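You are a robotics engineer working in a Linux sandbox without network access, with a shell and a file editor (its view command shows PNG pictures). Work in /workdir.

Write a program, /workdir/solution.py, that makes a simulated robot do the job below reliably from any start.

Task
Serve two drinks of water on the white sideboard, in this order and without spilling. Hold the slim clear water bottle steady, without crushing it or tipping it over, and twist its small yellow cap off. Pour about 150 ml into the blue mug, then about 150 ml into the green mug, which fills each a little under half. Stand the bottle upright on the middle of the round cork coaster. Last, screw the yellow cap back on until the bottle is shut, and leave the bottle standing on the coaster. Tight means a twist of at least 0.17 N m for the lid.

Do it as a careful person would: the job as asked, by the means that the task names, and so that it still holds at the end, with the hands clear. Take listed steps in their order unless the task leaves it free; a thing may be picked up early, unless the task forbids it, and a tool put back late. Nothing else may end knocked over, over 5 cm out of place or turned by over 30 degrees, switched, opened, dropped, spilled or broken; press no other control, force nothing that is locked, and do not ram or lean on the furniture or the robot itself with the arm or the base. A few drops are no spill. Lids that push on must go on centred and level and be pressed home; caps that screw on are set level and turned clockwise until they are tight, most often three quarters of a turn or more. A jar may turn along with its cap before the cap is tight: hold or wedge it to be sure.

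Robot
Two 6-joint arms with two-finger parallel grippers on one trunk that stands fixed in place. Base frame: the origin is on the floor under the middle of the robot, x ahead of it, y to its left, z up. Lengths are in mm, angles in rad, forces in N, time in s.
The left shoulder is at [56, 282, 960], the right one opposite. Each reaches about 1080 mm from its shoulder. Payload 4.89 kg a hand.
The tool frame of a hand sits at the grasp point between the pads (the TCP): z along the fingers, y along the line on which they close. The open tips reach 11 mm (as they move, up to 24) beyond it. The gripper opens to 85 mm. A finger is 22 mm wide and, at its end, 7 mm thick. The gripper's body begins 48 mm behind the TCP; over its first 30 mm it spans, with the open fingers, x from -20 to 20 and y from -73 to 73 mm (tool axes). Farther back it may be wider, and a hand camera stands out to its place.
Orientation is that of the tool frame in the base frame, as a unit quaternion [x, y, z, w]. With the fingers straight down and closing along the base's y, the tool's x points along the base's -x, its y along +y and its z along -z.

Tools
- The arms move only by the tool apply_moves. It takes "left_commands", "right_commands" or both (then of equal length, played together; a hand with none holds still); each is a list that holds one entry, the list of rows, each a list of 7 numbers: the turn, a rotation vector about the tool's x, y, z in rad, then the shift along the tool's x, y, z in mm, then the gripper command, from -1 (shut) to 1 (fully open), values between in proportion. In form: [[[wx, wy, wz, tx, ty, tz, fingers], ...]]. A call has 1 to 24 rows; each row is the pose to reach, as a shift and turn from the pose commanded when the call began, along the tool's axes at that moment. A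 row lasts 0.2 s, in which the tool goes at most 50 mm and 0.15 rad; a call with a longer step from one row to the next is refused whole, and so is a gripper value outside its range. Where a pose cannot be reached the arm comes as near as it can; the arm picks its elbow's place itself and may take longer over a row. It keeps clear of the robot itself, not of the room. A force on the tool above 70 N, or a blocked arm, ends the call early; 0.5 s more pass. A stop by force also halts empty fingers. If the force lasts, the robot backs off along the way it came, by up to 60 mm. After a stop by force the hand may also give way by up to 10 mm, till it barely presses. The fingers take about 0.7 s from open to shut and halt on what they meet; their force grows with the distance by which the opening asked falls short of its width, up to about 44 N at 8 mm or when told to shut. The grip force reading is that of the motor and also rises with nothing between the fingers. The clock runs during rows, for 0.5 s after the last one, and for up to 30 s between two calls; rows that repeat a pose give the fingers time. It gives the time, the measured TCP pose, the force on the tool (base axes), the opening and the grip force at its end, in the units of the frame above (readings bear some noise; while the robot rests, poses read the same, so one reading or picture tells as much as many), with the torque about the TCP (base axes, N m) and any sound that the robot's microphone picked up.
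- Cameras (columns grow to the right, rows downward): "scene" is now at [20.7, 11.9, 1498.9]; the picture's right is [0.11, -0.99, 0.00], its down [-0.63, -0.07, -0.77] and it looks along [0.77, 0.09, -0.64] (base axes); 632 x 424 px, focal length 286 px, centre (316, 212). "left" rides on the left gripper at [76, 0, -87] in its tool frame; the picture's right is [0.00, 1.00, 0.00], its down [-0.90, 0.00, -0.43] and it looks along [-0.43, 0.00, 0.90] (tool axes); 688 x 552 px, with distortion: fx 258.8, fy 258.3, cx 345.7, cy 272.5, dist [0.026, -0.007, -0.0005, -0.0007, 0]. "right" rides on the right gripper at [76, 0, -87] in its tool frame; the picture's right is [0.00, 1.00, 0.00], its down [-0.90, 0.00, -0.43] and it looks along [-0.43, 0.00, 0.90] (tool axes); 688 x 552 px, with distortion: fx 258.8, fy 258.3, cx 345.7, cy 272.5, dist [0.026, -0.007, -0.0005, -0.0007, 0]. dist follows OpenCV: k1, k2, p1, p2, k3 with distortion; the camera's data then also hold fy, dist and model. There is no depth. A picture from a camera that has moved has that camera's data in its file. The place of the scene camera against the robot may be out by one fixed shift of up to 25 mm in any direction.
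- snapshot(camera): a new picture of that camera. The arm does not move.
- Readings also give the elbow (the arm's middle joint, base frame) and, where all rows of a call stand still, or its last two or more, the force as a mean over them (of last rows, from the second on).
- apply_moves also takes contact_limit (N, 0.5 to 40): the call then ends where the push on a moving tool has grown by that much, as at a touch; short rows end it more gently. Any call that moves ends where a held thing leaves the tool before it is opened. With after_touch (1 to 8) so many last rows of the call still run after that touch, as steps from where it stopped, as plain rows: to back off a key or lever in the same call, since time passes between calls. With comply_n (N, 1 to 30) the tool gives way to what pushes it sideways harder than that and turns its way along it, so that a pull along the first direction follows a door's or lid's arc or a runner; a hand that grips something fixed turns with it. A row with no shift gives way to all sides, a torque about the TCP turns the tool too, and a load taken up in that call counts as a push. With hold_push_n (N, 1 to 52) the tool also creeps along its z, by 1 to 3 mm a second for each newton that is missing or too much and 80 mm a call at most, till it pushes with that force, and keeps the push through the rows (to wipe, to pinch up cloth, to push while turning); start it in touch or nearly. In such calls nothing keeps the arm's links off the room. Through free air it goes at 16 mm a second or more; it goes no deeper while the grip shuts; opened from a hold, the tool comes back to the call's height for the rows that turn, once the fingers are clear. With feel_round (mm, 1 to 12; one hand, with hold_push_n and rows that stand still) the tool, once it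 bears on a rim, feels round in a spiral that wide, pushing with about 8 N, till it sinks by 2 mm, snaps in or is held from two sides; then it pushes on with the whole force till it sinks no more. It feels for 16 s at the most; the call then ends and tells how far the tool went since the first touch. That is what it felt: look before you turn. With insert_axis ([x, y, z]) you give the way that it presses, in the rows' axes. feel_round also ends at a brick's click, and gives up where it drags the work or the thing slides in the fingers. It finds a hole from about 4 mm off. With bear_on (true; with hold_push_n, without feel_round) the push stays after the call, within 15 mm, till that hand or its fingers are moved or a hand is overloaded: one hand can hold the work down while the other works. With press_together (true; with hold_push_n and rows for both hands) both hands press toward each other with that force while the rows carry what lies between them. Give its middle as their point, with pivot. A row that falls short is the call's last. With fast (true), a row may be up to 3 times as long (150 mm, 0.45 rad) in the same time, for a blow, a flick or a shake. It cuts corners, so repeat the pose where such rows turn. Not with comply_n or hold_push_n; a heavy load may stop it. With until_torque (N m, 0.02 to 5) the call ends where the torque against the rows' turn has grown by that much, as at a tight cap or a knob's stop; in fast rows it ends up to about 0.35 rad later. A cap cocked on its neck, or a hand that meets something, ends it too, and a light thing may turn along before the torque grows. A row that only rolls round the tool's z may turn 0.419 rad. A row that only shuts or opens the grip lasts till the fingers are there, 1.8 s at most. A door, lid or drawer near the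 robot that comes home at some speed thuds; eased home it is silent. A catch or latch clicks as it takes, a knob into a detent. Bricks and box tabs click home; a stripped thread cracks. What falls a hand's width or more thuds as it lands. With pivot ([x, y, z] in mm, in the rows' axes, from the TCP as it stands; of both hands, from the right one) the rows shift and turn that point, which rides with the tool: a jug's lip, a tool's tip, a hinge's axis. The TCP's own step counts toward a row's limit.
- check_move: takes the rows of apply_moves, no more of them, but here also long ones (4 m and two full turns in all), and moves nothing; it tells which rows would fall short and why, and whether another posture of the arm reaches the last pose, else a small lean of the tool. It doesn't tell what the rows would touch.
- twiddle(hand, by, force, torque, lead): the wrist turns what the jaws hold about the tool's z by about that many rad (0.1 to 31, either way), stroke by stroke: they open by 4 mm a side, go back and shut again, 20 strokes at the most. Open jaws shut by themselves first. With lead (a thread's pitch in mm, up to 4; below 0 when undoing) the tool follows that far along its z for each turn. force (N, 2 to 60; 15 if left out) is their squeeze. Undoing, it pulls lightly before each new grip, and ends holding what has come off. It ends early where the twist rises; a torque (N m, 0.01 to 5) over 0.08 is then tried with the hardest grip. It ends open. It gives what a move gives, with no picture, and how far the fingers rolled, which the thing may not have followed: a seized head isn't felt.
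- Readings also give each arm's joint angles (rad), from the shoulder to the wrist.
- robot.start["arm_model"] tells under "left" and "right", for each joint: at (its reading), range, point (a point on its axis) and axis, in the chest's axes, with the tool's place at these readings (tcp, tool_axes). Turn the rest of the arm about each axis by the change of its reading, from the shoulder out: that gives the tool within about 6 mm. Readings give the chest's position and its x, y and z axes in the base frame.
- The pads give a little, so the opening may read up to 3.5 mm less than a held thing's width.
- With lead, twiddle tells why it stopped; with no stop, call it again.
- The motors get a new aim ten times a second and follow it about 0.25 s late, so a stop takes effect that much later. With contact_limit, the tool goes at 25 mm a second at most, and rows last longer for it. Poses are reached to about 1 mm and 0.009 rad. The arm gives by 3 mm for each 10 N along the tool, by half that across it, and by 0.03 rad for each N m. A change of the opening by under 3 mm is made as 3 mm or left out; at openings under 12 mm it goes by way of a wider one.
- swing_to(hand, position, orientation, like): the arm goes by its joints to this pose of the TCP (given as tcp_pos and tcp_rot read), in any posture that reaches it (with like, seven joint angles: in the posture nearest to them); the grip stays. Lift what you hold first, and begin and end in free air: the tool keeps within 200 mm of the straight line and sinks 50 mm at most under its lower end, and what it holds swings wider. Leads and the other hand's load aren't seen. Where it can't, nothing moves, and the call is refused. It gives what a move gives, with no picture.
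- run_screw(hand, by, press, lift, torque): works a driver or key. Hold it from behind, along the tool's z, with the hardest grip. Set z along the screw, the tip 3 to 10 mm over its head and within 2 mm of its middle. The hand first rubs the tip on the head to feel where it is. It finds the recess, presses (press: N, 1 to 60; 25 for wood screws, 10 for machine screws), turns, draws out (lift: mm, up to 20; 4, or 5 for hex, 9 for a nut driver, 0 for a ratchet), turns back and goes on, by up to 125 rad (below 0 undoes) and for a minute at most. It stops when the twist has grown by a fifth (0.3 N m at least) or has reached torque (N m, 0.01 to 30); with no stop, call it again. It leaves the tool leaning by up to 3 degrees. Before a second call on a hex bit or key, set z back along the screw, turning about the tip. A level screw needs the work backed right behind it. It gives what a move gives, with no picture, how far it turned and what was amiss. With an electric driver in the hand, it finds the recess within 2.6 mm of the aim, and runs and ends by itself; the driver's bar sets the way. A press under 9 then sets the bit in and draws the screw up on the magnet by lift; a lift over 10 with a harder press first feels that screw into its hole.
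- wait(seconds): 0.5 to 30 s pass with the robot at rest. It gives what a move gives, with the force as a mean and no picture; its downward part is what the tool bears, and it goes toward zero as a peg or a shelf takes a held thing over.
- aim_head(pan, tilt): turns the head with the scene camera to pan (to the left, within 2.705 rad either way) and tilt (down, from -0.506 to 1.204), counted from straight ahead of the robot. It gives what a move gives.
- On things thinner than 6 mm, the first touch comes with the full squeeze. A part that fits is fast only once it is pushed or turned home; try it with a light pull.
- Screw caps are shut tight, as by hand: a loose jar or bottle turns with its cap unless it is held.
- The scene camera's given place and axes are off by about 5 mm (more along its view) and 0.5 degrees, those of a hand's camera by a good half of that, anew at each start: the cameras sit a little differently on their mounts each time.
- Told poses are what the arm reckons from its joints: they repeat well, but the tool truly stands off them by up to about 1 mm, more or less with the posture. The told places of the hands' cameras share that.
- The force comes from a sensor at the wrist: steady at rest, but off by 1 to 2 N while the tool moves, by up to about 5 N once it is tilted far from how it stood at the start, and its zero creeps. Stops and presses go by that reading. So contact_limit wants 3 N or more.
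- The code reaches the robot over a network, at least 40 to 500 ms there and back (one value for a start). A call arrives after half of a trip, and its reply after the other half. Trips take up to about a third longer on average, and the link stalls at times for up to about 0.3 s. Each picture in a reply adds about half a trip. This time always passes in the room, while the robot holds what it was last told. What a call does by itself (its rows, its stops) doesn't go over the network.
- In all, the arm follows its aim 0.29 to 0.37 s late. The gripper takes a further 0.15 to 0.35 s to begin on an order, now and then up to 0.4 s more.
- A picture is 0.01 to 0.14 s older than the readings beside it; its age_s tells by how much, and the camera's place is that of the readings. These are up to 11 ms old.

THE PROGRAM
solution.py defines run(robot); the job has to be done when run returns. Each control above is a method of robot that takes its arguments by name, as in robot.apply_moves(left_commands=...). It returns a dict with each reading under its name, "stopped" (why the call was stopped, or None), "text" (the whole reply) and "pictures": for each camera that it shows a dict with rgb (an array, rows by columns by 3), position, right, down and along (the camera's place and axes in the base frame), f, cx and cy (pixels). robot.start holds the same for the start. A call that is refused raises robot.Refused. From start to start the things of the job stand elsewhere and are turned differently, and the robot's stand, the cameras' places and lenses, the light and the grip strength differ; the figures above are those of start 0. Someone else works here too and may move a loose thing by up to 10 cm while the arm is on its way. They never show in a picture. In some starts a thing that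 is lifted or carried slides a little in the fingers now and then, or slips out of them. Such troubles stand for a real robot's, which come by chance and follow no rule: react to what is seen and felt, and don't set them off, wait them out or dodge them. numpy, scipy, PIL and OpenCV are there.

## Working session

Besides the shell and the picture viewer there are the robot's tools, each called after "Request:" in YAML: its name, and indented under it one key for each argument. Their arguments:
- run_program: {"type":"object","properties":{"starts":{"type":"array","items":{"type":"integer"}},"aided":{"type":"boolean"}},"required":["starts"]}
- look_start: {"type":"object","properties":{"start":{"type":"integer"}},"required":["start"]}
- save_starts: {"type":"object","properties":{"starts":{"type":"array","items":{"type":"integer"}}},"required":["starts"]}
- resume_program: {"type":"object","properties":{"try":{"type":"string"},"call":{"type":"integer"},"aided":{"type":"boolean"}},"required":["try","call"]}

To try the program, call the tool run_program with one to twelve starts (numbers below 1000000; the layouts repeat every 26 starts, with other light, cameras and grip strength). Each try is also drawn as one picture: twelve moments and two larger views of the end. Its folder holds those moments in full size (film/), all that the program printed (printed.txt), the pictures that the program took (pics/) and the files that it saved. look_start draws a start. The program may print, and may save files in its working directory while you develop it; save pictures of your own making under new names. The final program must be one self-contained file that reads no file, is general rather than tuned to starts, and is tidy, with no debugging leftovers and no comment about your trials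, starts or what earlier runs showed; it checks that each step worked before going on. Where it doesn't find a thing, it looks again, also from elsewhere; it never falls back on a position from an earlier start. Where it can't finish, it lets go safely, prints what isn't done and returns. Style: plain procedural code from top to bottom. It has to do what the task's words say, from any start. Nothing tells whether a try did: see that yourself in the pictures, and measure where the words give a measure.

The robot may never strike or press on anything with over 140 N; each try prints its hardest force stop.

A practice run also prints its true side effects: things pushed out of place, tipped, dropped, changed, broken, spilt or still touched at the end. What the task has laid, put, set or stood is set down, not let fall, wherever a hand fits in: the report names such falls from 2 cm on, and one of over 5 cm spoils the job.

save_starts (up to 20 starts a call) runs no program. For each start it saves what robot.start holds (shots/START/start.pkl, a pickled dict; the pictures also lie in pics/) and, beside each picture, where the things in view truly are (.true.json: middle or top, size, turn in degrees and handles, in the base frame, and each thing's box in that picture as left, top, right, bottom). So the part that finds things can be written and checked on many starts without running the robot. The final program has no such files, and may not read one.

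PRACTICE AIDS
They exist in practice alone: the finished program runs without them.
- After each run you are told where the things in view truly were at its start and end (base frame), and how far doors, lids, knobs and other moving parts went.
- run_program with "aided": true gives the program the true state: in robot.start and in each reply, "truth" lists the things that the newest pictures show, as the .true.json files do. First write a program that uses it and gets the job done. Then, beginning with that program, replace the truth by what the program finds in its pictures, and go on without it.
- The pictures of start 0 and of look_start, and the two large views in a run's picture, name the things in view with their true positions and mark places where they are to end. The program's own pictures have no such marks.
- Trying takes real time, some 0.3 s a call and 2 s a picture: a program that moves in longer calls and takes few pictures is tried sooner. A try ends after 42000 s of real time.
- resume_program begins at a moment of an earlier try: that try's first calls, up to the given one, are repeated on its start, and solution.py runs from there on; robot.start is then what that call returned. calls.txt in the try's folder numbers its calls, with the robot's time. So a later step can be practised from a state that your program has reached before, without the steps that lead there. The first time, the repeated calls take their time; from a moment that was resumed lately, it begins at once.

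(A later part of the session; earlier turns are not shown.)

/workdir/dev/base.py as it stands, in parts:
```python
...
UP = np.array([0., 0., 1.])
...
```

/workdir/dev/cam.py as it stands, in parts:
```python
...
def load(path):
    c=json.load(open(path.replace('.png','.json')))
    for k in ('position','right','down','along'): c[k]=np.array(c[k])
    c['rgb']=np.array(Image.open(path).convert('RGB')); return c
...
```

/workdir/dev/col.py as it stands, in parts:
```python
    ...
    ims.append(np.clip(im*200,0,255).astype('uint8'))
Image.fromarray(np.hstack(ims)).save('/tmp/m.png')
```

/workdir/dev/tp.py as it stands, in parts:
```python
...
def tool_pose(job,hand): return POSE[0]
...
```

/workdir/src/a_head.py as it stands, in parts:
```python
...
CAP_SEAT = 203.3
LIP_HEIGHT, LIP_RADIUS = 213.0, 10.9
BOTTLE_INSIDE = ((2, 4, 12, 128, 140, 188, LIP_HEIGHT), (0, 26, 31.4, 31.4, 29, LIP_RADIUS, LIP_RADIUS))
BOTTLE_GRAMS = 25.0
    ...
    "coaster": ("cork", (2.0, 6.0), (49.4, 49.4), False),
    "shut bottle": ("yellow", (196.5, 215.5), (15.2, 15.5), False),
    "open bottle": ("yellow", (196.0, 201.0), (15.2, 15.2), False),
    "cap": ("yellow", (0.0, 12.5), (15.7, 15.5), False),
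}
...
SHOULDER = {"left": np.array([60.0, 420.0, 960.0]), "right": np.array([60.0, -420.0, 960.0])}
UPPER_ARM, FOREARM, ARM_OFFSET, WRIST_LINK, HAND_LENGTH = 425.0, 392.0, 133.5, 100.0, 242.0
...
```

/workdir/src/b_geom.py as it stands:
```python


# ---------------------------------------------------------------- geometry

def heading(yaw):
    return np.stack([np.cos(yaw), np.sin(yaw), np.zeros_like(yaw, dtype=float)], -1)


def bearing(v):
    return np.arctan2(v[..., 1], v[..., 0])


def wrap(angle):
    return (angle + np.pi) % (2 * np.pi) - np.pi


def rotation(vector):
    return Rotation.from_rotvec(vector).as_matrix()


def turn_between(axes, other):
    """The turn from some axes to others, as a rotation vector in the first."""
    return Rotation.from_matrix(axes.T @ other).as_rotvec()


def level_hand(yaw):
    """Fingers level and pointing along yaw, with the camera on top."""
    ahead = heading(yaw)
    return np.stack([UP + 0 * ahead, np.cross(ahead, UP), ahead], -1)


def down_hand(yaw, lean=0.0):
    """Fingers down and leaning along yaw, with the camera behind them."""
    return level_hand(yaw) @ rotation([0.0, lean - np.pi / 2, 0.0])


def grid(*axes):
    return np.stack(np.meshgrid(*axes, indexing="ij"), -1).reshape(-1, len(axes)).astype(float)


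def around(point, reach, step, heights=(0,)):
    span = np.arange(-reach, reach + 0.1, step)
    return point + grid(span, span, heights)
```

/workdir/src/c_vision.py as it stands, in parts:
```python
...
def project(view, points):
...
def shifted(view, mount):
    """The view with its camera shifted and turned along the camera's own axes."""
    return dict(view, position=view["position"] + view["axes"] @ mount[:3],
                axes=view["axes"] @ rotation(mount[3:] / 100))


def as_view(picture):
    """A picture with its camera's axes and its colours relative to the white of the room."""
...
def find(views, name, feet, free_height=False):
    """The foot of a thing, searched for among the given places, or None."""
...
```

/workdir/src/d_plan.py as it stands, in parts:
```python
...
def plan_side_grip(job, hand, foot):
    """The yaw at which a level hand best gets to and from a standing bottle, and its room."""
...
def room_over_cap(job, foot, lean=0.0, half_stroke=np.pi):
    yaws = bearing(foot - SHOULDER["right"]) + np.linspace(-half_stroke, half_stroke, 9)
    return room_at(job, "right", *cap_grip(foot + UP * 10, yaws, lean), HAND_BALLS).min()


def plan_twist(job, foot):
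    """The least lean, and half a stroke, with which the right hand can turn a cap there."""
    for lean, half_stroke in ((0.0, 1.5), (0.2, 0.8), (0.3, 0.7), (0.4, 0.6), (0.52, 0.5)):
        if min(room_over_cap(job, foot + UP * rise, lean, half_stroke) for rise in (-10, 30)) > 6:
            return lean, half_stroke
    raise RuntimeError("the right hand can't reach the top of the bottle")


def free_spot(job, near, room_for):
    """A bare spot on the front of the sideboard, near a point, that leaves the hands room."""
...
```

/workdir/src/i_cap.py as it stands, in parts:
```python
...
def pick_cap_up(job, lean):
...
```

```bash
def play(job, hand, poses, **options):
    """Move through poses, one to a row. Gives the reason if the move was stopped."""
    poses = list(poses)
    for first in range(0, len(poses), 24):
        position, axes = tool_pose(job, hand)
        rows = [[*turn_between(axes, a), *(p - position) @ axes, job["opening"][hand] / 42.5 - 1]
                for p, a in poses[first:first + 24]]
        options[f"{hand}_commands"] = [np.round(rows, 6).tolist()]
        job["now"] = job["robot"].apply_moves(**options)
        if job["now"]["stopped"]:
            break
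    return job["now"]["stopped"]


def travel(job, hand, poses, pace=1.0):
    """Move smoothly through poses, and make sure that the hand arrives."""
    positions, axes = (np.array(part) for part in zip(tool_pose(job, hand), *poses))
    turns = Rotation.from_matrix(axes)
    rows = np.maximum(np.linalg.norm(np.diff(positions, axis=0), axis=1) / 45,
                      (turns[:-1].inv() * turns[1:]).magnitude() / 0.14) / pace
    marks = np.r_[0, np.cumsum(rows + 1e-6)]
    calls = int(marks[-1] // 21) + 1
    speeds = np.tile(np.convolve(np.ones(int(marks[-1] / calls) + 1), [1, 1, 1]), calls)
    times = np.minimum(np.cumsum(speeds) / speeds.sum(), 1) * marks[-1]
    path = np.column_stack([np.interp(times, marks, column) for column in positions.T])
    stopped = play(job, hand, zip(path, Slerp(marks, turns)(times).as_matrix()))
    need(not stopped, f"the {hand} hand was stopped: {stopped}")
    need(np.linalg.norm(tool_pose(job, hand)[0] - path[-1]) < 8, f"the {hand} hand fell short")


def settle(job, hand, position, axes):
    """Go to a nearby pose as exactly as the arm can."""
    for _ in range(3):
        travel(job, hand, [(position, axes)], 0.4)
        if np.linalg.norm(tool_pose(job, hand)[0] - position) < 0.4:
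            break


def aloft(job, position):
    return np.r_[position[:2], max(position[2], job["corner"][2] + SAFE_HEIGHT)]


def within_reach(hand, position, axes):
    """The pose, drawn in toward the shoulder until the arm can take it."""
    inward = -heading(bearing(position - SHOULDER[hand]))
    places = position + np.outer(np.arange(0, 150, 5), inward)
    return places[(arm_posture(hand, places, axes)[1] > 10).argmax()], axes


def hop(job, hand, position, axes):
    """Go to a pose by way of the free air above everything on the sideboard."""
    here, here_axes = tool_pose(job, hand)
    travel(job, hand, [within_reach(hand, aloft(job, here), here_axes),
                       within_reach(hand, aloft(job, position), axes), (position, axes)])


def lookout(hand, number):
    position, yaw, lean = LOOKOUTS[number]
    return np.multiply(position, [1, SIDE[hand], 1]), down_hand(yaw * SIDE[hand], lean)


def rest(job, hand, level=False):
    """Take an empty hand to its place of rest, with its fingers level or pointing down."""
    down = lookout(hand, 1)
    poses = {False: down, True: (down[0] + [60, 60 * SIDE[hand], 0], level_hand(-0.2 * SIDE[hand]))}
    was_level = bool(is_level(tool_pose(job, hand)[1]))
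    hop(job, hand, *poses[was_level])
    if was_level != level:
        position, axes = poses[level]
        job["now"] = job["robot"].swing_to(
            hand=hand, position=position.tolist(),
            orientation=Rotation.from_matrix(axes).as_quat().tolist(),
            like=arm_posture(hand, position, axes)[0].tolist())


def set_fingers(job, hand, opening):
    job["opening"][hand] = opening
    play(job, hand, [tool_pose(job, hand)] * 3)


def lower_to_touch(job, hand, depth, force):
    position, axes = tool_pose(job, hand)
    poses = [(position - UP * down, axes) for down in np.linspace(0, depth, 25)[1:]]
    need(play(job, hand, poses, contact_limit=force), f"the {hand} hand felt nothing under its load")


def load_on(job, hand):
    """What a hand bears, as a mean over small moves, each of which unsettles the sensor anew."""
    position, axes = tool_pose(job, hand)
    loads = []
    for _ in range(6):
        play(job, hand, [(position + 2 * UP, axes)] + [(position, axes)] * 2)
        job["now"] = job["robot"].wait(seconds=0.5)
        loads.append(-reading(job, hand, "mean force")[2])
    return np.mean(loads)
E
cat > src/f_look.py <<'E'


# ---------------------------------------------------------------- looking round

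def look(job, hand):
    view = as_view(job["robot"].snapshot(camera=hand)["pictures"][hand])
    if job["mounts"][hand] is None and job["opening"][hand] == 85:
        job["mounts"][hand] = fit_mount(view, *tool_pose(job, hand))
    return view if job["mounts"][hand] is None else shifted(view, job["mounts"][hand])


def survey(job):
    """Find the sideboard and all that stands on it, from as many lookouts as it takes."""
    anywhere = grid(np.arange(450, 1200, 8), np.arange(-750, 750, 8), np.arange(740, 920, 10))
    views = []
    for number in range(len(LOOKOUTS)):
        for hand in SIDE:
            travel(job, hand, [lookout(hand, number)])
        views += [look(job, hand) for hand in SIDE]
        if number == 0:
            continue
        feet = [find(views, name, anywhere, True) for name in (*MUGS, "coaster")]
        if any(foot is None for foot in feet):
            continue
        job["corner"], job["board axes"] = find_sideboard(views, np.median(feet, axis=0)[2] - 1)
        top = board_places(job, np.arange(0, BOARD_DEPTH, 3), np.arange(-1000, 0, 3))
        places = {name: find(views, name, top) for name in (*MUGS, "coaster", "shut bottle")}
        if all(foot is not None for foot in places.values()):
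            job["places"] = places
            job["handles"] = {name: find_handle(views, name, places[name]) for name in MUGS}
            job["clutter"] = find_clutter(views, job["corner"], job["board axes"])
            return
    raise RuntimeError("the bottle, a mug or the coaster is not to be seen")


def track(job, views, name):
    """Find a thing again near where it was. Gives how far it has moved, or None if not seen."""
    old = job["places"][name]
    for feet in (around(old, 6, 1.5), around(old, 130, 3)):
        foot = find(views, name, feet)
        if foot is not None:
            job["places"][name] = foot
            moved = np.linalg.norm(foot - old)
            if name in MUGS and moved > 12:
                job["handles"][name] = find_handle(views, name, foot)
            return moved
    return None


def look_again(job, name):
    """Bring all places up to date, and search for one thing till it is seen. Tells if any moved."""
    before = dict(job["places"])
    views = [look(job, hand) for hand in SIDE]
    seen = {other: track(job, views, other) is not None for other in before}[name]
    for hand, number in itertools.product(("right", "left"), (3, 0, 2)):
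        position, axes = tool_pose(job, hand)
        idle = not is_level(axes) and position[2] > job["corner"][2] + SAFE_HEIGHT
        if idle and not seen:
            travel(job, hand, [lookout(hand, number)])
            seen = track(job, [look(job, hand)], name) is not None
            travel(job, hand, [(position, axes)])
    need(seen, f"the {name} is not to be seen")
    return any(np.linalg.norm(job["places"][other] - before[other]) > 12 for other in before)


def measure_hold(job):
    """Find the bottle's foot in the frame of the hand that holds it. Gives the view as well."""
    position, axes = tool_pose(job, job["holder"])
    view = look(job, job["holder"])
    righted = level_hand(0.0) @ axes.T
    upright = dict(view, position=righted @ (view["position"] - position), axes=righted @ view["axes"])
    feet = around(-UP * GRIP_HEIGHT, 24, 2, np.arange(-40, 20, 1.5))
    foot = find([upright], job["bottle"], feet, True)
    need(foot is not None, "the bottle has slipped in the fingers")
    job["hold"] = foot @ level_hand(0.0)
    return view
E
cat > src/g_bottle.py <<'E'


# ---------------------------------------------------------------- the bottle

def reach_round_bottle(job, hand):
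    """Bring a hand's open fingers round the standing bottle, from the side."""
    name = job["bottle"]
    rest(job, hand, level=True)
    for _ in range(5):
        foot = job["places"][name]
        yaw, room = plan_side_grip(job, hand, foot)
        need(room > 1, "there is no room for the hand beside the bottle")
        standoff, axes = foot + UP * GRIP_HEIGHT - STANDOFF * heading(yaw), level_hand(yaw)
        hop(job, hand, standoff + UP * 140, axes)
        if not look_again(job, name):
            travel(job, hand, [(standoff, axes)], 0.7)
            if centre_on_bottle(job, hand):
                return
    raise RuntimeError("the bottle isn't where the hand comes for it")


def centre_on_bottle(job, hand):
    """Put the grasp point on the axis of the bottle just ahead. Tells whether it was seen there."""
    name = job["bottle"]
    axes = level_hand(bearing(tool_pose(job, hand)[1][:, 2]))
    for _ in range(2):
        feet = around(job["places"][name], 14, 1.5, np.arange(-6, 7))
        foot = find([look(job, hand)], name, feet, True)
        if foot is None:
            return False
        job["places"][name] = foot
        position, goal = tool_pose(job, hand)[0], foot + UP * GRIP_HEIGHT
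        in_line = goal + axes[:, 2] * ((position - goal) @ axes[:, 2])
        travel(job, hand, [(in_line, axes), (goal, axes)], 0.3)
    return True


def grip_bottle(job, hand):
    """Close the fingers step by step, till they hold the soft bottle without crushing it."""
    for opening in (66, 57, 54):
        set_fingers(job, hand, opening)
        if opening < 60 and reading(job, hand, "grip_force") > 8:
            break
    need(reading(job, hand, "finger_gap") > opening + 0.8, "the fingers missed the bottle")
    job["holder"] = hand
    measure_hold(job)


def take_bottle(job, hand):
    """Grip the bottle. The first time, lift it a little and weigh the water in it."""
    reach_round_bottle(job, hand)
    empty = load_on(job, hand) if job["water"] is None else None
    grip_bottle(job, hand)
    if empty is not None:
        position, axes = tool_pose(job, hand)
        travel(job, hand, [(position + UP * 14, axes)], 0.1)
        water = (load_on(job, hand) - empty) / 9.81e-3 - BOTTLE_GRAMS
        measure_hold(job)
        need(job["hold"][0] > -GRIP_HEIGHT - 11, "the bottle slid down while it was weighed")
        job["water"] = water


def stand_bottle(job, foot):
    """Carry the bottle to a place and hold it just above."""
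    hand = job["holder"]
    axes = level_hand(plan_side_grip(job, hand, foot)[0])
    measure_hold(job)
    travel(job, hand, plan_route(job, foot + UP * 20 - axes @ job["hold"], axes), 0.6)


def set_bottle_down(job, foot):
    """Lower the bottle on to a place just below it, and keep hold of it."""
    hand = job["holder"]
    axes = level_hand(bearing(tool_pose(job, hand)[1][:, 2]))
    measure_hold(job)
    settle(job, hand, foot + UP * 6 - axes @ job["hold"], axes)
    lower_to_touch(job, hand, 14, 5)
    position, axes = tool_pose(job, hand)
    job["places"][job["bottle"]] = position + axes @ job["hold"]


def grip_afresh(job):
    """Let the standing bottle settle upright, and hold it again."""
    hand, job["holder"] = job["holder"], None
    set_fingers(job, hand, 70)
    set_fingers(job, hand, 85)
    need(centre_on_bottle(job, hand), "the bottle doesn't stand where it was put")
    grip_bottle(job, hand)


def release_bottle(job, hand):
    """Open the fingers and draw the hand back and up."""
    job["holder"] = None
    set_fingers(job, hand, 85)
    position, axes = tool_pose(job, hand)
    ahead = (job["places"][job["bottle"]] - position) @ axes[:, 2]
    travel(job, hand, [(position - np.clip(STANDOFF - ahead, 0, STANDOFF) * axes[:, 2], axes)], 0.4)
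    rest(job, hand)


def hand_over(job):
    """Pass the bottle to the other hand by standing it where both can reach it."""
    hand = job["holder"]
    spot = free_spot(job, tool_pose(job, hand)[0],
                     lambda foot: min(plan_side_grip(job, side, foot)[1] for side in SIDE))
    stand_bottle(job, spot)
    set_bottle_down(job, spot)
    release_bottle(job, hand)
    take_bottle(job, OTHER[hand])


def stand_on_coaster(job):
    if job["holder"] is None:
        take_bottle(job, nearer_hand(job))
    look_again(job, "coaster")
    for _ in range(4):
        if plan_side_grip(job, job["holder"], job["places"]["coaster"])[1] < 5:
            hand_over(job)
        stand_bottle(job, job["places"]["coaster"] + UP * COASTER_HEIGHT)
        if not look_again(job, "coaster"):
            break
    set_bottle_down(job, job["places"]["coaster"] + UP * COASTER_HEIGHT)
    grip_afresh(job)
    need(off_coaster(job) < 10, "the bottle isn't on the middle of the coaster")


def nearer_hand(job):
    return max(SIDE, key=lambda hand: min(plan_side_grip(job, hand, job["places"][job["bottle"]])[1], 5))


def off_coaster(job):
    return np.linalg.norm((job["places"][job["bottle"]] - job["places"]["coaster"])[:2])
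E
cat > src/h_pour.py <<'E'


# ---------------------------------------------------------------- pouring

def tilt_bottle(job, name, plan, start, end):
    positions, axes, _ = pour_poses(job, name, *plan, np.linspace(start, end, 20))
    travel(job, job["holder"], zip(positions, axes), 0.6)


def aim_at_mug(job, name):
    """Bring the half tilted bottle's lip over a mug. Gives the plan of the pour."""
    look_again(job, name)
    for _ in range(5):
        measure_hold(job)
        plan = plan_pour(job, name)
        if plan is None:
            hand_over(job)
            continue
        positions, axes, _ = pour_poses(job, name, *plan, np.linspace(0, AIM_TILT, 20))
        travel(job, job["holder"], plan_route(job, positions[0], axes[0]), 0.6)
        if look_again(job, name):
            continue
        travel(job, job["holder"], zip(positions, axes), 0.6)
        moved = track(job, [measure_hold(job)], name)
        if moved is not None and moved < 12:
            return plan
        travel(job, job["holder"], zip(positions[::-1], axes[::-1]), 0.6)
    raise RuntimeError(f"the bottle can't be brought over the {name}")


def tip_out(job, name, plan, amount):
    """Pour an amount in one even stream, by tilting on as fast as the bottle empties."""
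    rows = int(np.clip(amount / POUR_RATE / 0.2, 4, 20))
    left = job["water"] - amount
    brink = tilt_for(job["water"] + 25, 0)
    running = tilt_for(np.linspace(job["water"], left, rows), amount / (0.2 * rows))
    tilts = np.r_[running[0], running[0], running, running[-1] - 0.13, running[-1] - 0.26]
    tilts = np.minimum(tilts, brink + 0.11 * np.arange(1, len(tilts) + 1))
    tilt_bottle(job, name, plan, AIM_TILT, brink)
    stopped = play(job, job["holder"], zip(*pour_poses(job, name, *plan, tilts)[:2]))
    job["water"] = left
    job["served"][name] += amount
    need(not stopped, f"the pour was stopped: {stopped}")
    tilt_bottle(job, name, plan, tilts[-1], AIM_TILT)


def gauge_mug(job, name, plan):
    hand = job["holder"]
    position, axes = tool_pose(job, hand)
    look(job, hand)
    for lift in (40, 90):
        travel(job, hand, [(position + UP * lift, axes)], 0.6)
        look(job, hand)
    travel(job, hand, [(position, axes)], 0.6)


def pour(job, name):
    if job["holder"] is None:
        take_bottle(job, nearer_hand(job))
    plan = aim_at_mug(job, name)
    if job["served"][name] < DRINK - 15:
        tip_out(job, name, plan, DRINK - job["served"][name])
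        gauge_mug(job, name, plan)
    tilt_bottle(job, name, plan, AIM_TILT, 0)
E
cat > src/i_cap.py <<'E'


# ---------------------------------------------------------------- the cap

def sight_from_above(job, name, height, lean):
    """The foot of a thing as the right hand's camera sees it from two sides, close by."""
    foot = job["places"][name]
    yaw = bearing(foot - SHOULDER["right"])
    views = []
    for turn, go in ((-0.5, hop), (0.5, settle)):
        perch = foot + UP * (height + 30) - 30 * heading(yaw + turn)
        go(job, "right", *cap_grip(perch, yaw + turn, lean))
        views.append(look(job, "right"))
    return find(views, name, around(foot, 12, 1, np.arange(-4, 5)), True), yaw


def holds_cap(job):
    return job["opening"]["right"] < 30 and 27 < reading(job, "right", "finger_gap") < 35


def unscrew_cap(job):
    """Twist the cap off the bottle that the left hand holds on the sideboard."""
    job["opening"]["right"] = 50
    foot, yaw = sight_from_above(job, "shut bottle", CAP_SEAT, 0.0)
    need(foot is not None, "the cap is not to be seen on the bottle")
    travel(job, "right", [cap_grip(foot + UP * (CAP_SEAT + 30), yaw, 0.0)])
    settle(job, "right", *cap_grip(foot + UP * CAP_SEAT, yaw, 0.0))
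    set_fingers(job, "right", 36)
    set_fingers(job, "right", 26)
    need(holds_cap(job), "the fingers missed the cap")
    job["now"] = job["robot"].twiddle(hand="right", by=-12, force=25, lead=-3)
    need("come off" in (job["now"]["stopped"] or ""), "the cap didn't come off")
    position, axes = tool_pose(job, "right")
    stuck = play(job, "right", [(position + UP * up, axes) for up in range(3, 31, 3)], contact_limit=6)
    need(not stuck, "the cap still hangs on its thread")
    job["bottle"] = "open bottle"
    job["places"]["open bottle"] = job["places"].pop("shut bottle")


def put_cap_down(job):
    """Set the cap down on a free spot, open side down."""
    spot = free_spot(job, SHOULDER["right"], lambda foot: min(
        room_over_cap(job, foot, lean, 0.5) for lean in (0.0, 0.5)))
    job["places"]["cap"] = spot
    yaw = bearing(spot - SHOULDER["right"])
    hop(job, "right", *cap_grip(spot + UP * 8, yaw, 0.0))
    need(holds_cap(job), "the cap has slipped from the fingers")
    lower_to_touch(job, "right", 16, 3)
    set_fingers(job, "right", 50)
    position, axes = tool_pose(job, "right")
    travel(job, "right", [(position + UP * 40, axes)])
    job["opening"]["right"] = 85
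    rest(job, "right")


def open_bottle(job):
    if job["bottle"] == "shut bottle":
        take_bottle(job, "left")
        spot = free_spot(job, job["places"]["shut bottle"], lambda foot: min(
            plan_side_grip(job, "left", foot)[1], room_over_cap(job, foot + UP * (CAP_SEAT + 30))))
        stand_bottle(job, spot)
        set_bottle_down(job, spot)
        grip_afresh(job)
        unscrew_cap(job)
        put_cap_down(job)


def pick_cap_up(job, lean):
    for _ in range(3):
        look_again(job, "cap")
        job["opening"]["right"] = 50
        foot, yaw = sight_from_above(job, "cap", 0, lean)
        if foot is not None:
            travel(job, "right", [cap_grip(foot + UP * 30, yaw, lean)])
            settle(job, "right", *cap_grip(foot, yaw, lean))
            set_fingers(job, "right", 36)
            set_fingers(job, "right", 26)
            need(holds_cap(job), "the fingers missed the cap")
            return
        rest(job, "right")
    raise RuntimeError("the cap isn't where the hand comes for it")


def twist(job, foot, angle, push, torque):
    """Turn the held cap about its upright axis while pressing it down. Tells if it went tight."""
    position, axes = tool_pose(job, "right")
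    turns = rotation(np.outer(np.linspace(0, angle, int(abs(angle) / 0.13) + 2)[1:], UP))
    return play(job, "right", [(foot + turn @ (position - foot), turn @ axes) for turn in turns],
                hold_push_n=push, insert_axis=(-UP @ axes).tolist(), until_torque=torque)


def close_bottle(job):
    """Set the cap on the neck and turn it clockwise, stroke by stroke, until it is tight."""
    if job["holder"] == "right":
        release_bottle(job, "right")
    lean, half_stroke = plan_twist(job, job["places"]["open bottle"] + UP * CAP_SEAT)
    pick_cap_up(job, lean)
    foot, yaw = sight_from_above(job, "open bottle", CAP_SEAT, lean)
    need(foot is not None, "the bottle's neck is not to be seen")
    need(holds_cap(job), "the cap has slipped from the fingers")
    travel(job, "right", [cap_grip(foot + UP * (CAP_SEAT + 30), yaw + half_stroke, lean)])
    settle(job, "right", *cap_grip(foot + UP * (LIP_HEIGHT + 4), yaw + half_stroke, lean))
    lower_to_touch(job, "right", 14, 3)
    del job["places"]["cap"]
    push = 4 if job["holder"] else 20
    for _ in range(int(7 / half_stroke)):
        tight = twist(job, foot, -2 * half_stroke, push, TIGHT)
        if tight:
            break
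        position, axes = tool_pose(job, "right")
        travel(job, "right", [(position + UP * 0.3 * (push - 4), axes)])
        set_fingers(job, "right", 42)
        position, axes = tool_pose(job, "right")
        turns = rotation(np.outer(np.linspace(0, 2 * half_stroke, 12), UP))
        travel(job, "right", [(foot + turn @ (position - foot), turn @ axes) for turn in turns])
        set_fingers(job, "right", 26)
    need(tight, "the cap doesn't go tight")
    job["bottle"] = "shut bottle"
    job["places"]["shut bottle"] = job["places"].pop("open bottle")
    clear_hands(job)
    look_again(job, "shut bottle")
    need(off_coaster(job) < 12, "the bottle isn't on the middle of the coaster")
E
cat > src/j_main.py <<'E'


# ---------------------------------------------------------------- the job

def clear_hands(job):
    """Set down whatever the hands hold and take them out of the way."""
    if not job["places"]:
        return
    if not is_level(tool_pose(job, "right")[1]):
        set_fingers(job, "right", 50)
        position, axes = tool_pose(job, "right")
        travel(job, "right", [(position + UP * 25, axes)], 0.3)
        job["opening"]["right"] = 85
        rest(job, "right")
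    for hand in SIDE:
        if is_level(tool_pose(job, hand)[1]):
            release_bottle(job, hand)


def new_job(robot):
    return {"robot": robot, "now": robot.start, "opening": dict.fromkeys(SIDE, 85),
            "mounts": dict.fromkeys(SIDE), "places": {}, "bottle": "shut bottle",
            "holder": None, "water": None, "served": dict.fromkeys(MUGS, 0.0)}


def run(robot):
    job = new_job(robot)
    survey(job)
    open_bottle(job)
    for name in MUGS:
        pour(job, name)
    stand_on_coaster(job)
    close_bottle(job)
E
python3 - <<'E'
s=open('/workdir/src/a_head.py').read()
s=s.replace("import cv2\n","import itertools\n\nimport cv2\n").replace("import Rotation","import Rotation, Slerp").replace("TIGHT = 0.25","AIM_TILT = 0.8\nTIGHT = 0.25")
open('/workdir/src/a_head.py','w').write(s)
E
cat > dev/tp.py <<'E'
import glob,pickle,time,copy
exec(''.join(open(f).read() for f in sorted(glob.glob('src/*.py'))))
np.set_printoptions(precision=0,suppress=True,linewidth=200)
W=pickle.load(open('dev/worlds.pkl','rb'))
POSE=[None]
def tool_pose(job,hand): return POSE[0]
def route(job,p,a):
    r=plan_route(job,p,a); P,A=(np.array(x) for x in zip(*r)); POSE[0]=(p,a)
    return '[h%d r%d]'%(P[3,2]-job['corner'][2]-112+.5,room_at(job,job['holder'],P,A,laden_balls(job['hold'])).min())
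for s,w in W.items():
    t0=time.time()
    job={'corner':w['corner'],'board axes':w['axes'],'places':dict(w['things']),'handles':w['handles'],'clutter':w['clutter'],'holder':'left','hold':np.array([-112.,0,0]),'water':440}
    b=job['places']['shut bottle']; y,r=plan_side_grip(job,'left',b); o=f'{s} grip {y:.2f} r{r:.0f}'
    try:
        POSE[0]=(b+UP*126,level_hand(y))
        rf=lambda foot: min(plan_side_grip(job, "left", foot)[1], room_over_cap(job, foot + UP * (CAP_SEAT + 30)))
        sp=free_spot(job,b,rf); y,r=plan_side_grip(job,'left',sp)
        o+=f' spot {on_board(job,sp)[:2]} r{rf(sp):.0f}'+route(job,sp+UP*132,level_hand(y))
        rf=lambda foot: min(room_over_cap(job, foot, lean, 0.5) for lean in (0.0, 0.5))
        c=free_spot(job,SHOULDER['right'],rf); job['places']['cap']=c; o+=f' cap {on_board(job,c)[:2]} d{np.linalg.norm(c-sp):.0f}'
        for n in MUGS:
            pl=plan_pour(job,n)
            P,A,L=pour_poses(job,n,*pl,[0,tilt_for(job['water'],0),tilt_for(job['water'],36),tilt_for(job['water']-150,36)])
            o+=f' | {pl[0]:.2f} {pl[1]:+.0f} {L} s{arm_posture("left",P,A)[1].min():.0f}'+route(job,P[0],A[0]); job['water']-=150
        c=job['places']['coaster']+UP*6; y,r=plan_side_grip(job,'left',c); o+=f' | co r{r:.0f}'
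        o+=route(job,c+UP*132,level_hand(y)) if r>5 else ' right r%d'%plan_side_grip(job,'right',c)[1]
        o+=str(plan_twist(job,c+UP*CAP_SEAT))
    except Exception as e: o+=repr(e)
    print(o,'t%.0f'%(time.time()-t0))
print([(v,np.degrees([tilt_for(v,0),tilt_for(v,36)])) for v in (500,470,440,400,350,290,140,50)], water_left(np.radians(87.2),2.5))
E
python3 dev/tp.py
```

```text
0 grip -0.49 r103 spot [  60. -300.] r42[h28 r49] cap [  60. -630.] d330 | -0.20 +1 [128.  24.  19.  16.] s159[h28 r13] | -1.34 -1 [128.  17.  16.  14.] s17[h28 r13] | co r58[h28 r14](0.0, 1.5) t1
1 grip 0.27 r36 spot [  60. -360.] r30[h125 r29] cap [  60. -390.] d30 | -0.40 -1 [128.  24.  19.  16.] s132[h75 r13] | -0.45 +1 [129.  17.  16.  14.] s147[h125 r8] | co r58[h125 r19](0.0, 1.5) t1
2 grip -0.18 r72 spot [ 120. -540.] r30[h75 r29] cap [  60. -570.] d67 | -0.24 +1 [128.  24.  19.  16.] s77[h125 r13] | -0.55 -1 [128.  17.  16.  14.] s179[h125 r13] | co r26[h28 r18](0.0, 1.5) t1
3 grip -0.20 r93 spot [  60. -240.] r39[h28 r88] cap [  60. -360.] d120 | -0.57 +1 [129.  24.  19.  16.] s118[h28 r12] | -0.66 -1 [128.  17.  16.  14.] s153[h125 r13] | co r58[h28 r18](0.0, 1.5) t1
4 grip -0.18 r75 spot [  60. -390.] r32[h28 r67] cap [  60. -360.] d30 | 0.17 +1 [128.  24.  19.  16.] s145[h75 r13] | -0.92 -1 [128.  17.  16.  14.] s35[h28 r13] | co r42[h75 r18](0.0, 1.5) t1
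5 grip -0.17 r110 spot [ 150. -510.] r31[h125 r17] cap [  60. -540.] d95 | -0.57 -1 [128.  24.  19.  16.] s179[h28 r13] | -0.01 +1 [128.  17.  16.  14.] s174[h125 r11] | co r48[h125 r19](0.0, 1.5) t1
6 grip -0.25 r70 spot [  90. -240.] r31[h28 r77] cap [  60. -420.] d182 | -0.16 +1 [128.  24.  19.  16.] s39[h28 r13] | -0.83 +1 [128.  17.  16.  14.] s40[h28 r13] | co r35[h28 r18](0.3, 0.7) t1
7 grip -0.07 r102 spot [  60. -360.] r32[h75 r23] cap [  60. -660.] d300 | 0.17 +1 [199.  25.  19.  16.] s121[h125 r9] | -0.37 +1 [128.  17.  16.  14.] s143[h125 r13] | co r58[h125 r19](0.0, 1.5) t1
8 grip 0.40 r21 spot [  60. -270.] r25[h28 r36] cap [  60. -210.] d60 | -0.17 -1 [128.  24.  19.  16.] s179[h28 r13] | -0.63 -1 [128.  17.  16.  14.] s179[h125 r13] | co r31[h28 r18](0.0, 1.5) t1
9 grip -0.30 r140 spot [  60. -180.] r31[h28 r112] cap [  60. -510.] d330 | -0.46 +1 [128.  24.  19.  16.] s72[h28 r13] | -0.61 -1 [128.  17.  16.  14.] s166[h125 r13] | co r46[h28 r18](0.0, 1.5) t1
10 grip -0.15 r43 spot [  60. -240.] r31[h28 r29] cap [  60. -630.] d390 | -0.09 +1 [128.  24.  19.  16.] s117[h28 r13] | -0.60 -1 [128.  17.  16.  14.] s179[h125 r13] | co r31[h28 r18](0.0, 1.5) t1
11 grip -0.13 r115 spot [  60. -300.] r36[h28 r63] cap [  60. -270.] d30 | -0.16 +1 [128.  24.  19.  16.] s147[h75 r13] | -0.54 +1 [128.  17.  16.  14.] s154[h125 r13] | co r58[h125 r19](0.0, 1.5) t1
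12 grip -0.80 r32 spot [ 120. -180.] r41[h28 r20] cap [  60. -630.] d454 | -0.59 +1 [128.  24.  19.  16.] s153[h28 r13] | -0.77 -1 [128.  17.  16.  14.] s93[h125 r13] | co r-79 right r33(0.0, 1.5) t1
13 grip -0.61 r16 spot [  90. -570.] r30[h125 r29] cap [  60. -600.] d42 | -0.10 -1 [128.  24.  19.  16.] s155[h75 r13] | -0.45 +1 [128.  17.  16.  14.] s158[h28 r13] | co r45[h125 r15](0.0, 1.5) t1
14 grip -1.02 r11 spot [  90. -300.] r31[h75 r28] cap [  60. -630.] d331 | -0.41 +1 [128.  24.  19.  16.] s147[h125 r13] | -0.62 -1 [134.  17.  16.  14.] s144[h125 r8] | co r21[h28 r18](0.0, 1.5) t1
15 grip -0.08 r155 spot [  90. -480.] r31[h125 r30] cap [  60. -510.] d42 | -0.54 +1 [128.  24.  19.  16.] s149[h125 r13] | -0.60 -1 [133.  17.  16.  14.] s97[h125 r9] | co r31[h28 r18](0.0, 1.5) t1
16 grip -0.18 r98 spot [ 150. -600.] r43[h125 r24] cap [  60. -660.] d108 | -0.34 +1 [128.  24.  19.  16.] s158[h125 r13] | -0.56 -1 [128.  17.  16.  14.] s179[h125 r13] | co r30[h28 r18](0.0, 1.5) t1
17 grip 0.03 r63 spot [  60. -420.] r32[h28 r24] cap [  60. -630.] d210 | -0.15 +1 [128.  24.  19.  16.] s149[h28 r13] | -0.04 -1 [128.  17.  16.  14.] s159[h125 r11] | co r19[h28 r11](0.4, 0.6) t1
18 grip -0.44 r73 spot [  60. -150.] r33[h28 r73] cap [  60. -630.] d480 | -0.65 -1 [128.  24.  19.  16.] s179[h125 r13] | 0.18 +1 [128.  17.  16.  14.] s135[h125 r10] | co r33[h125 r19](0.0, 1.5) t1
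19 grip -0.44 r113 spot [  60. -210.] r34[h28 r74] cap [  60. -630.] d420 | -0.40 +1 [128.  24.  19.  16.] s159[h28 r13] | -0.67 -1 [128.  17.  16.  14.] s43[h125 r13] | co r58[h28 r18](0.0, 1.5) t1
20 grip -0.37 r100 spot [ 120. -480.] r30[h28 r13] cap [  60. -240.] d247 | -0.25 +1 [128.  24.  19.  16.] s75[h28 r13] | -0.75 -1 [128.  17.  16.  14.] s116[h125 r13] | co r58[h125 r19](0.0, 1.5) t1
21 grip -0.12 r48 spot [ 120. -480.] r43[h28 r21] cap [  60. -630.] d162 | -0.57 -1 [128.  24.  19.  16.] s162[h28 r13] | -0.68 -1 [128.  17.  16.  14.] s100[h28 r13] | co r58[h28 r18](0.0, 1.5) t1
22 grip -0.19 r31 spot [  60. -660.] r61[h75 r29] cap [  60. -660.] d0 | -0.37 +1 [128.  24.  19.  16.] s148[h125 r13] | -0.14 -1 [128.  17.  16.  14.] s123[h125 r11] | co r30[h28 r11](0.0, 1.5) t1
23 grip -0.21 r126 spot [  60. -240.] r33[h28 r31] cap [  60. -630.] d390 | -0.61 -1 [128.  24.  19.  16.] s167[h28 r13] | -0.61 -1 [128.  17.  16.  14.] s150[h28 r13] | co r-55 right r10(0.0, 1.5) t1
24 grip -0.35 r54 spot [  60. -540.] r31[h125 r29] cap [  60. -540.] d0 | -0.29 -1 [197.  24.  20.  17.] s140[h125 r8] | -0.56 -1 [128.  17.  16.  14.] s179[h125 r13] | co r58[h75 r18](0.0, 1.5) t1
25 grip -0.24 r116 spot [ 180. -480.] r31[h75 r32] cap [  60. -540.] d134 | -0.63 -1 [128.  24.  19.  16.] s179[h28 r13]TypeError('Value after * must be an iterable, not NoneType') t1
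[(500, array([29., 29.])), (470, array([66., 76.])), (440, array([73., 80.])), (400, array([77., 83.])), (350, array([80., 85.])), (290, array([83., 88.])), (140, array([90., 95.])), (50, array([ 94., 100.]))] 217.21939669492824<string>:503: RuntimeWarning: divide by zero encountered in divide
```

```bash
cd /workdir
cat > dev/prof.py <<'E'
import glob,pickle,time
exec(''.join(open(f).read() for f in sorted(glob.glob('src/*.py'))))
from PIL import Image
np.set_printoptions(precision=1,suppress=True,linewidth=200)
M=pickle.load(open('dev/mounts/mounts_0.pkl','rb'))
ims=[]
for f in ('runs/004_start0/b8.pkl','runs/007_start0/q60.pkl','runs/007_start0/q80.pkl','runs/007_start0/q0.pkl'):
    c,r,t=pickle.load(open(f,'rb')); v=shifted(as_view(c),M['s1l'])
    p,A=tool_pose({'now':r},'left')
    Rr=level_hand(0.)@A.T; u=dict(v,position=Rr@(v['position']-p),axes=Rr@v['axes'])
    foot=find([u],'open bottle',around(-UP*112,24,2,np.arange(-40,20,1.5)),True); print(foot,u['position'],np.degrees(np.arccos(A[2,0])),p,t[0]['centre'])
    a,b=np.meshgrid(np.arange(-40,40,1/6),np.arange(220,55,-1/6))
    P=foot+a[...,None]*[0,-1,0]+b[...,None]*UP
    q=project(u,P).astype('float32'); im=cv2.remap(c['rgb'],q[...,0]-.5,q[...,1]-.5,cv2.INTER_CUBIC)
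    for z in range(60,220,10): cv2.putText(im,str(z),(0,(220-z)*6+4),0,.4,(255,255,0)); im[(220-z)*6,30::30]=(255,0,0)
    D=np.linalg.norm((u['position']-foot)[:2])
    for z in range(60,213,2):
        r_=np.interp(z,*BOTTLE_INSIDE); k=1/(1-(r_/D)**2); zc=u['position'][2]-foot[2]; zz=zc+(z-zc)*k
        for sg in(-1,1):
            if zz>56: cv2.circle(im,(int((40+sg*r_*k**.5)*6),int((220-zz)*6)),1,(255,0,0),-1)
    ims.append(im)
Image.fromarray(np.hstack(ims)).save('/tmp/m.png')
for f,n in (('runs/004_start0/b1.pkl','shut bottle'),):
    c,r,t=pickle.load(open(f,'rb')); v=shifted(as_view(c),M['s1l']); p,A=tool_pose({'now':r},'left')
    print(n,find([v],n,around(p-UP*112,10,1.5,np.arange(-6,7)),True))
E
python3 dev/prof.py
```

```text
[   7.3   -1.4 -112. ] [-87.4   0.1  77.8] 0.0 [723.5  72.2 936.8] [724.0, 72.0, 928.0]
[  11.4    0.5 -111.6] [-87.5   0.1  77.8] 60.05324356333303 [922.6 335.7 921.6] [924.0, 342.0, 917.0]
[  13.2    1.1 -111.4] [-87.3   0.2  78. ] 80.00911394887873 [923.  344.7 930.1] [925.0, 352.0, 928.0]
[  11.     0.4 -111.6] [-87.5   0.3  77.9] 0.08099871365714031 [920.2 312.7 950.6] [922.0, 313.0, 942.0]
shut bottle [726.4  69.2 824.2]
```

View /tmp/m.png

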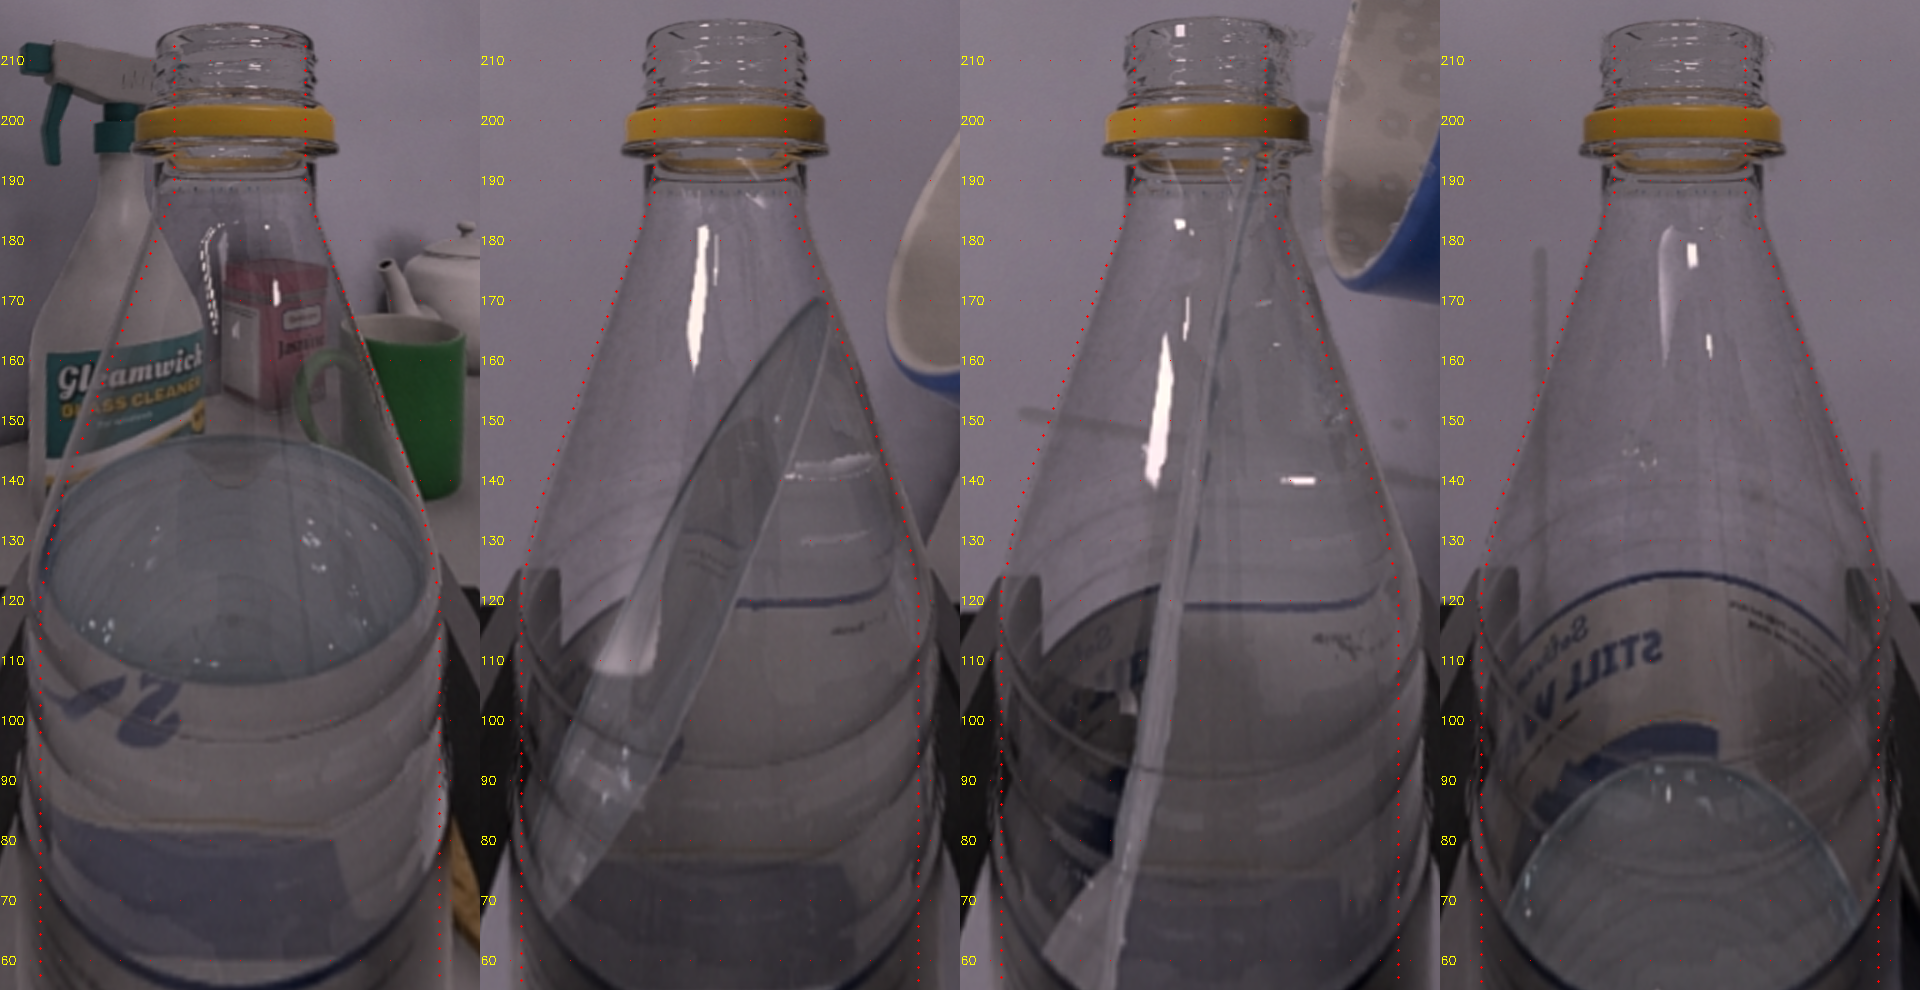

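```bash
cd /workdir && python3 - <<'E'
s=open('src/a_head.py').read()
s=s.replace('"shut bottle": ("yellow", (196.5, 215.5), (15.2, 15.5), False)','"shut bottle": ("yellow", (197.0, 215.5), (14.2, 15.6), False)')
s=s.replace('(196.0, 201.0), (15.2, 15.2)','(197.0, 201.7), (14.1, 14.1)').replace('(15.7, 15.5)','(15.3, 15.1)')
s=s.replace("(0, 26, 31.4","(1, 26, 31.4")
open('src/a_head.py','w').write(s)
s=open('src/i_cap.py').read()
s=s.replace('''    spot = free_spot(job, SHOULDER["right"], lambda foot: min(
        room_over_cap(job, foot, lean, 0.5) for lean in (0.0, 0.5)))
''','''    position, axes = tool_pose(job, "left")
    left_hand = np.linspace(position, position - HAND_LENGTH * axes[:, 2], 6)
    spot = free_spot(job, SHOULDER["right"], lambda foot: min(
        room_over_cap(job, foot, 0.0, 0.5), room_over_cap(job, foot, 0.5, 0.5),
        flat_distance(left_hand, foot).min() - 140, flat_distance(job["places"]["coaster"], foot) - 125))
''')
s=s.replace('''    lean, half_stroke = plan_twist(job, job["places"]["open bottle"] + UP * CAP_SEAT)
    pick_cap_up(job, lean)
''','''    lean, half_stroke = plan_twist(job, job["places"]["open bottle"] + UP * CAP_SEAT)
    pick_cap_up(job, lean)
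''')
open('src/i_cap.py','w').write(s)
s=open('src/b_geom.py').read()
s=s.replace('''def wrap(''','''def flat_distance(points, other):
    return np.linalg.norm((points - other)[..., :2], axis=-1)


def wrap(''')
open('src/b_geom.py','w').write(s)
s=open('dev/tp.py').read()
s=s.replace("""rf=lambda foot: min(room_over_cap(job, foot, lean, 0.5) for lean in (0.0, 0.5))""","""co=job['places']['coaster']; yc,rc=plan_side_grip(job,'left',co)
        LH=np.vstack([np.linspace(sp,sp-242*heading(y),6),np.linspace(co,co-242*heading(yc)*(rc>5),6)])
        rf=lambda foot: min(room_over_cap(job, foot, 0., 0.5),room_over_cap(job, foot, .5, 0.5),flat_distance(LH,foot).min()-140)""").replace("d{np.linalg.norm(c-sp):.0f}","d{flat_distance(LH,c).min():.0f}")
open('dev/tp.py','w').write(s)
E
python3 dev/tp.py | cut -c1-130
```

```text
0 grip -0.49 r103 spot [  60. -300.] r42[h28 r49] cap [  60. -630.] d222 | -0.20 +1 [128.  24.  19.  16.] s159[h28 r13] | -1.34 -1
1 grip 0.27 r36 spot [  60. -360.] r30[h125 r29] cap [  60. -750.] d203 | -0.40 -1 [128.  24.  19.  16.] s132[h28 r13] | -0.45 +1 
2 grip -0.18 r72 spot [ 120. -540.] r30[h75 r29] cap [  60. -210.] d291 | -0.24 +1 [128.  24.  19.  16.] s77[h125 r13] | -0.55 -1 
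3 grip -0.20 r93 spot [  60. -240.] r39[h28 r88] cap [ 210. -270.] d153 | -0.57 +1 [129.  24.  19.  16.] s118[h28 r12] | -0.66 -1 
4 grip -0.18 r75 spot [  60. -390.] r32[h28 r67] cap [  60. -690.] d148 | 0.17 +1 [128.  24.  19.  16.] s145[h28 r13] | -0.92 -1 [
5 grip -0.17 r110 spot [ 150. -510.] r31[h125 r17] cap [  60. -180.] d339 | -0.57 -1 [128.  24.  19.  16.] s179[h28 r13] | -0.01 +
6 grip -0.25 r70 spot [  90. -240.] r31[h28 r77] cap [  60. -450.] d172 | -0.16 +1 [128.  24.  19.  16.] s39[h28 r13] | -0.83 +1 [
7 grip -0.07 r102 spot [  60. -360.] r32[h75 r23] cap [  60. -750.] d207 | 0.17 +1 [199.  25.  19.  16.] s121[h125 r9] | -0.37 +1 
8 grip 0.40 r21 spot [  60. -270.] r25[h28 r36] cap [ 210. -330.] d162 | -0.17 -1 [128.  24.  19.  16.] s179[h28 r13] | -0.63 -1 [
9 grip -0.30 r140 spot [  60. -180.] r31[h28 r112] cap [ 150. -480.] d183 | -0.46 +1 [128.  24.  19.  16.] s72[h28 r13] | -0.61 -1
10 grip -0.15 r43 spot [  60. -240.] r31[h28 r29] cap [  60. -750.] d164 | -0.09 +1 [128.  24.  19.  16.] s117[h28 r13] | -0.60 -1
11 grip -0.13 r115 spot [  60. -300.] r36[h28 r63]RuntimeError('there is no free spot on the sideboard') t1
12 grip -0.80 r32 spot [ 120. -180.] r41[h28 r20] cap [  60. -600.] d181 | -0.59 +1 [128.  24.  19.  16.] s153[h28 r13] | -0.77 -1
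13 grip -0.61 r16 spot [  90. -570.] r30[h125 r29] cap [  60. -330.] d205 | -0.10 -1 [128.  24.  19.  16.] s155[h75 r13] | -0.45 +
14 grip -1.02 r11 spot [  90. -300.] r31[h75 r28] cap [  60. -660.] d162 | -0.41 +1 [128.  24.  19.  16.] s147[h125 r13] | -0.62 -
15 grip -0.08 r155 spot [  90. -480.] r31[h125 r30] cap [  60. -150.] d326 | -0.54 +1 [128.  24.  19.  16.] s149[h125 r13] | -0.60
16 grip -0.18 r98 spot [ 150. -600.] r43[h125 r24] cap [  60. -750.] d175 | -0.34 +1 [128.  24.  19.  16.] s158[h125 r13] | -0.56 
17 grip 0.03 r63 spot [  60. -420.] r32[h28 r24] cap [  60. -630.] d183 | -0.15 +1 [128.  24.  19.  16.] s149[h28 r13] | -0.04 -1 
18 grip -0.44 r73 spot [  60. -150.] r33[h28 r73] cap [  60. -630.] d182 | -0.65 -1 [128.  24.  19.  16.] s179[h125 r13] | 0.18 +1
19 grip -0.44 r113 spot [  60. -210.] r34[h28 r74] cap [  60. -630.] d276 | -0.40 +1 [128.  24.  19.  16.] s159[h28 r13] | -0.67 -
20 grip -0.37 r100 spot [ 120. -480.] r30[h28 r13] cap [  60. -750.] d277 | -0.25 +1 [128.  24.  19.  16.] s75[h28 r13] | -0.75 -1
21 grip -0.12 r48 spot [ 120. -480.] r43[h28 r21] cap [  60. -660.] d190 | -0.57 -1 [128.  24.  19.  16.] s162[h28 r13] | -0.68 -1
22 grip -0.19 r31 spot [  60. -660.] r61[h75 r29]RuntimeError('there is no free spot on the sideboard') t1
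23 grip -0.21 r126 spot [  60. -240.] r33[h28 r31] cap [  60. -600.] d183 | -0.61 -1 [128.  24.  19.  16.] s167[h28 r13] | -0.61 -
24 grip -0.35 r54 spot [  60. -540.] r31[h125 r29] cap [  60. -180.] d306 | -0.29 -1 [197.  24.  20.  17.] s140[h125 r8] | -0.56 -
25 grip -0.24 r116 spot [ 180. -480.] r31[h75 r32] cap [  60. -150.] d338 | -0.63 -1 [128.  24.  19.  16.] s179[h28 r13]TypeError(
[(500, array([29., 29.])), (470, array([66., 76.])), (440, array([73., 80.])), (400, array([77., 83.])), (350, array([80., 85.])),
```

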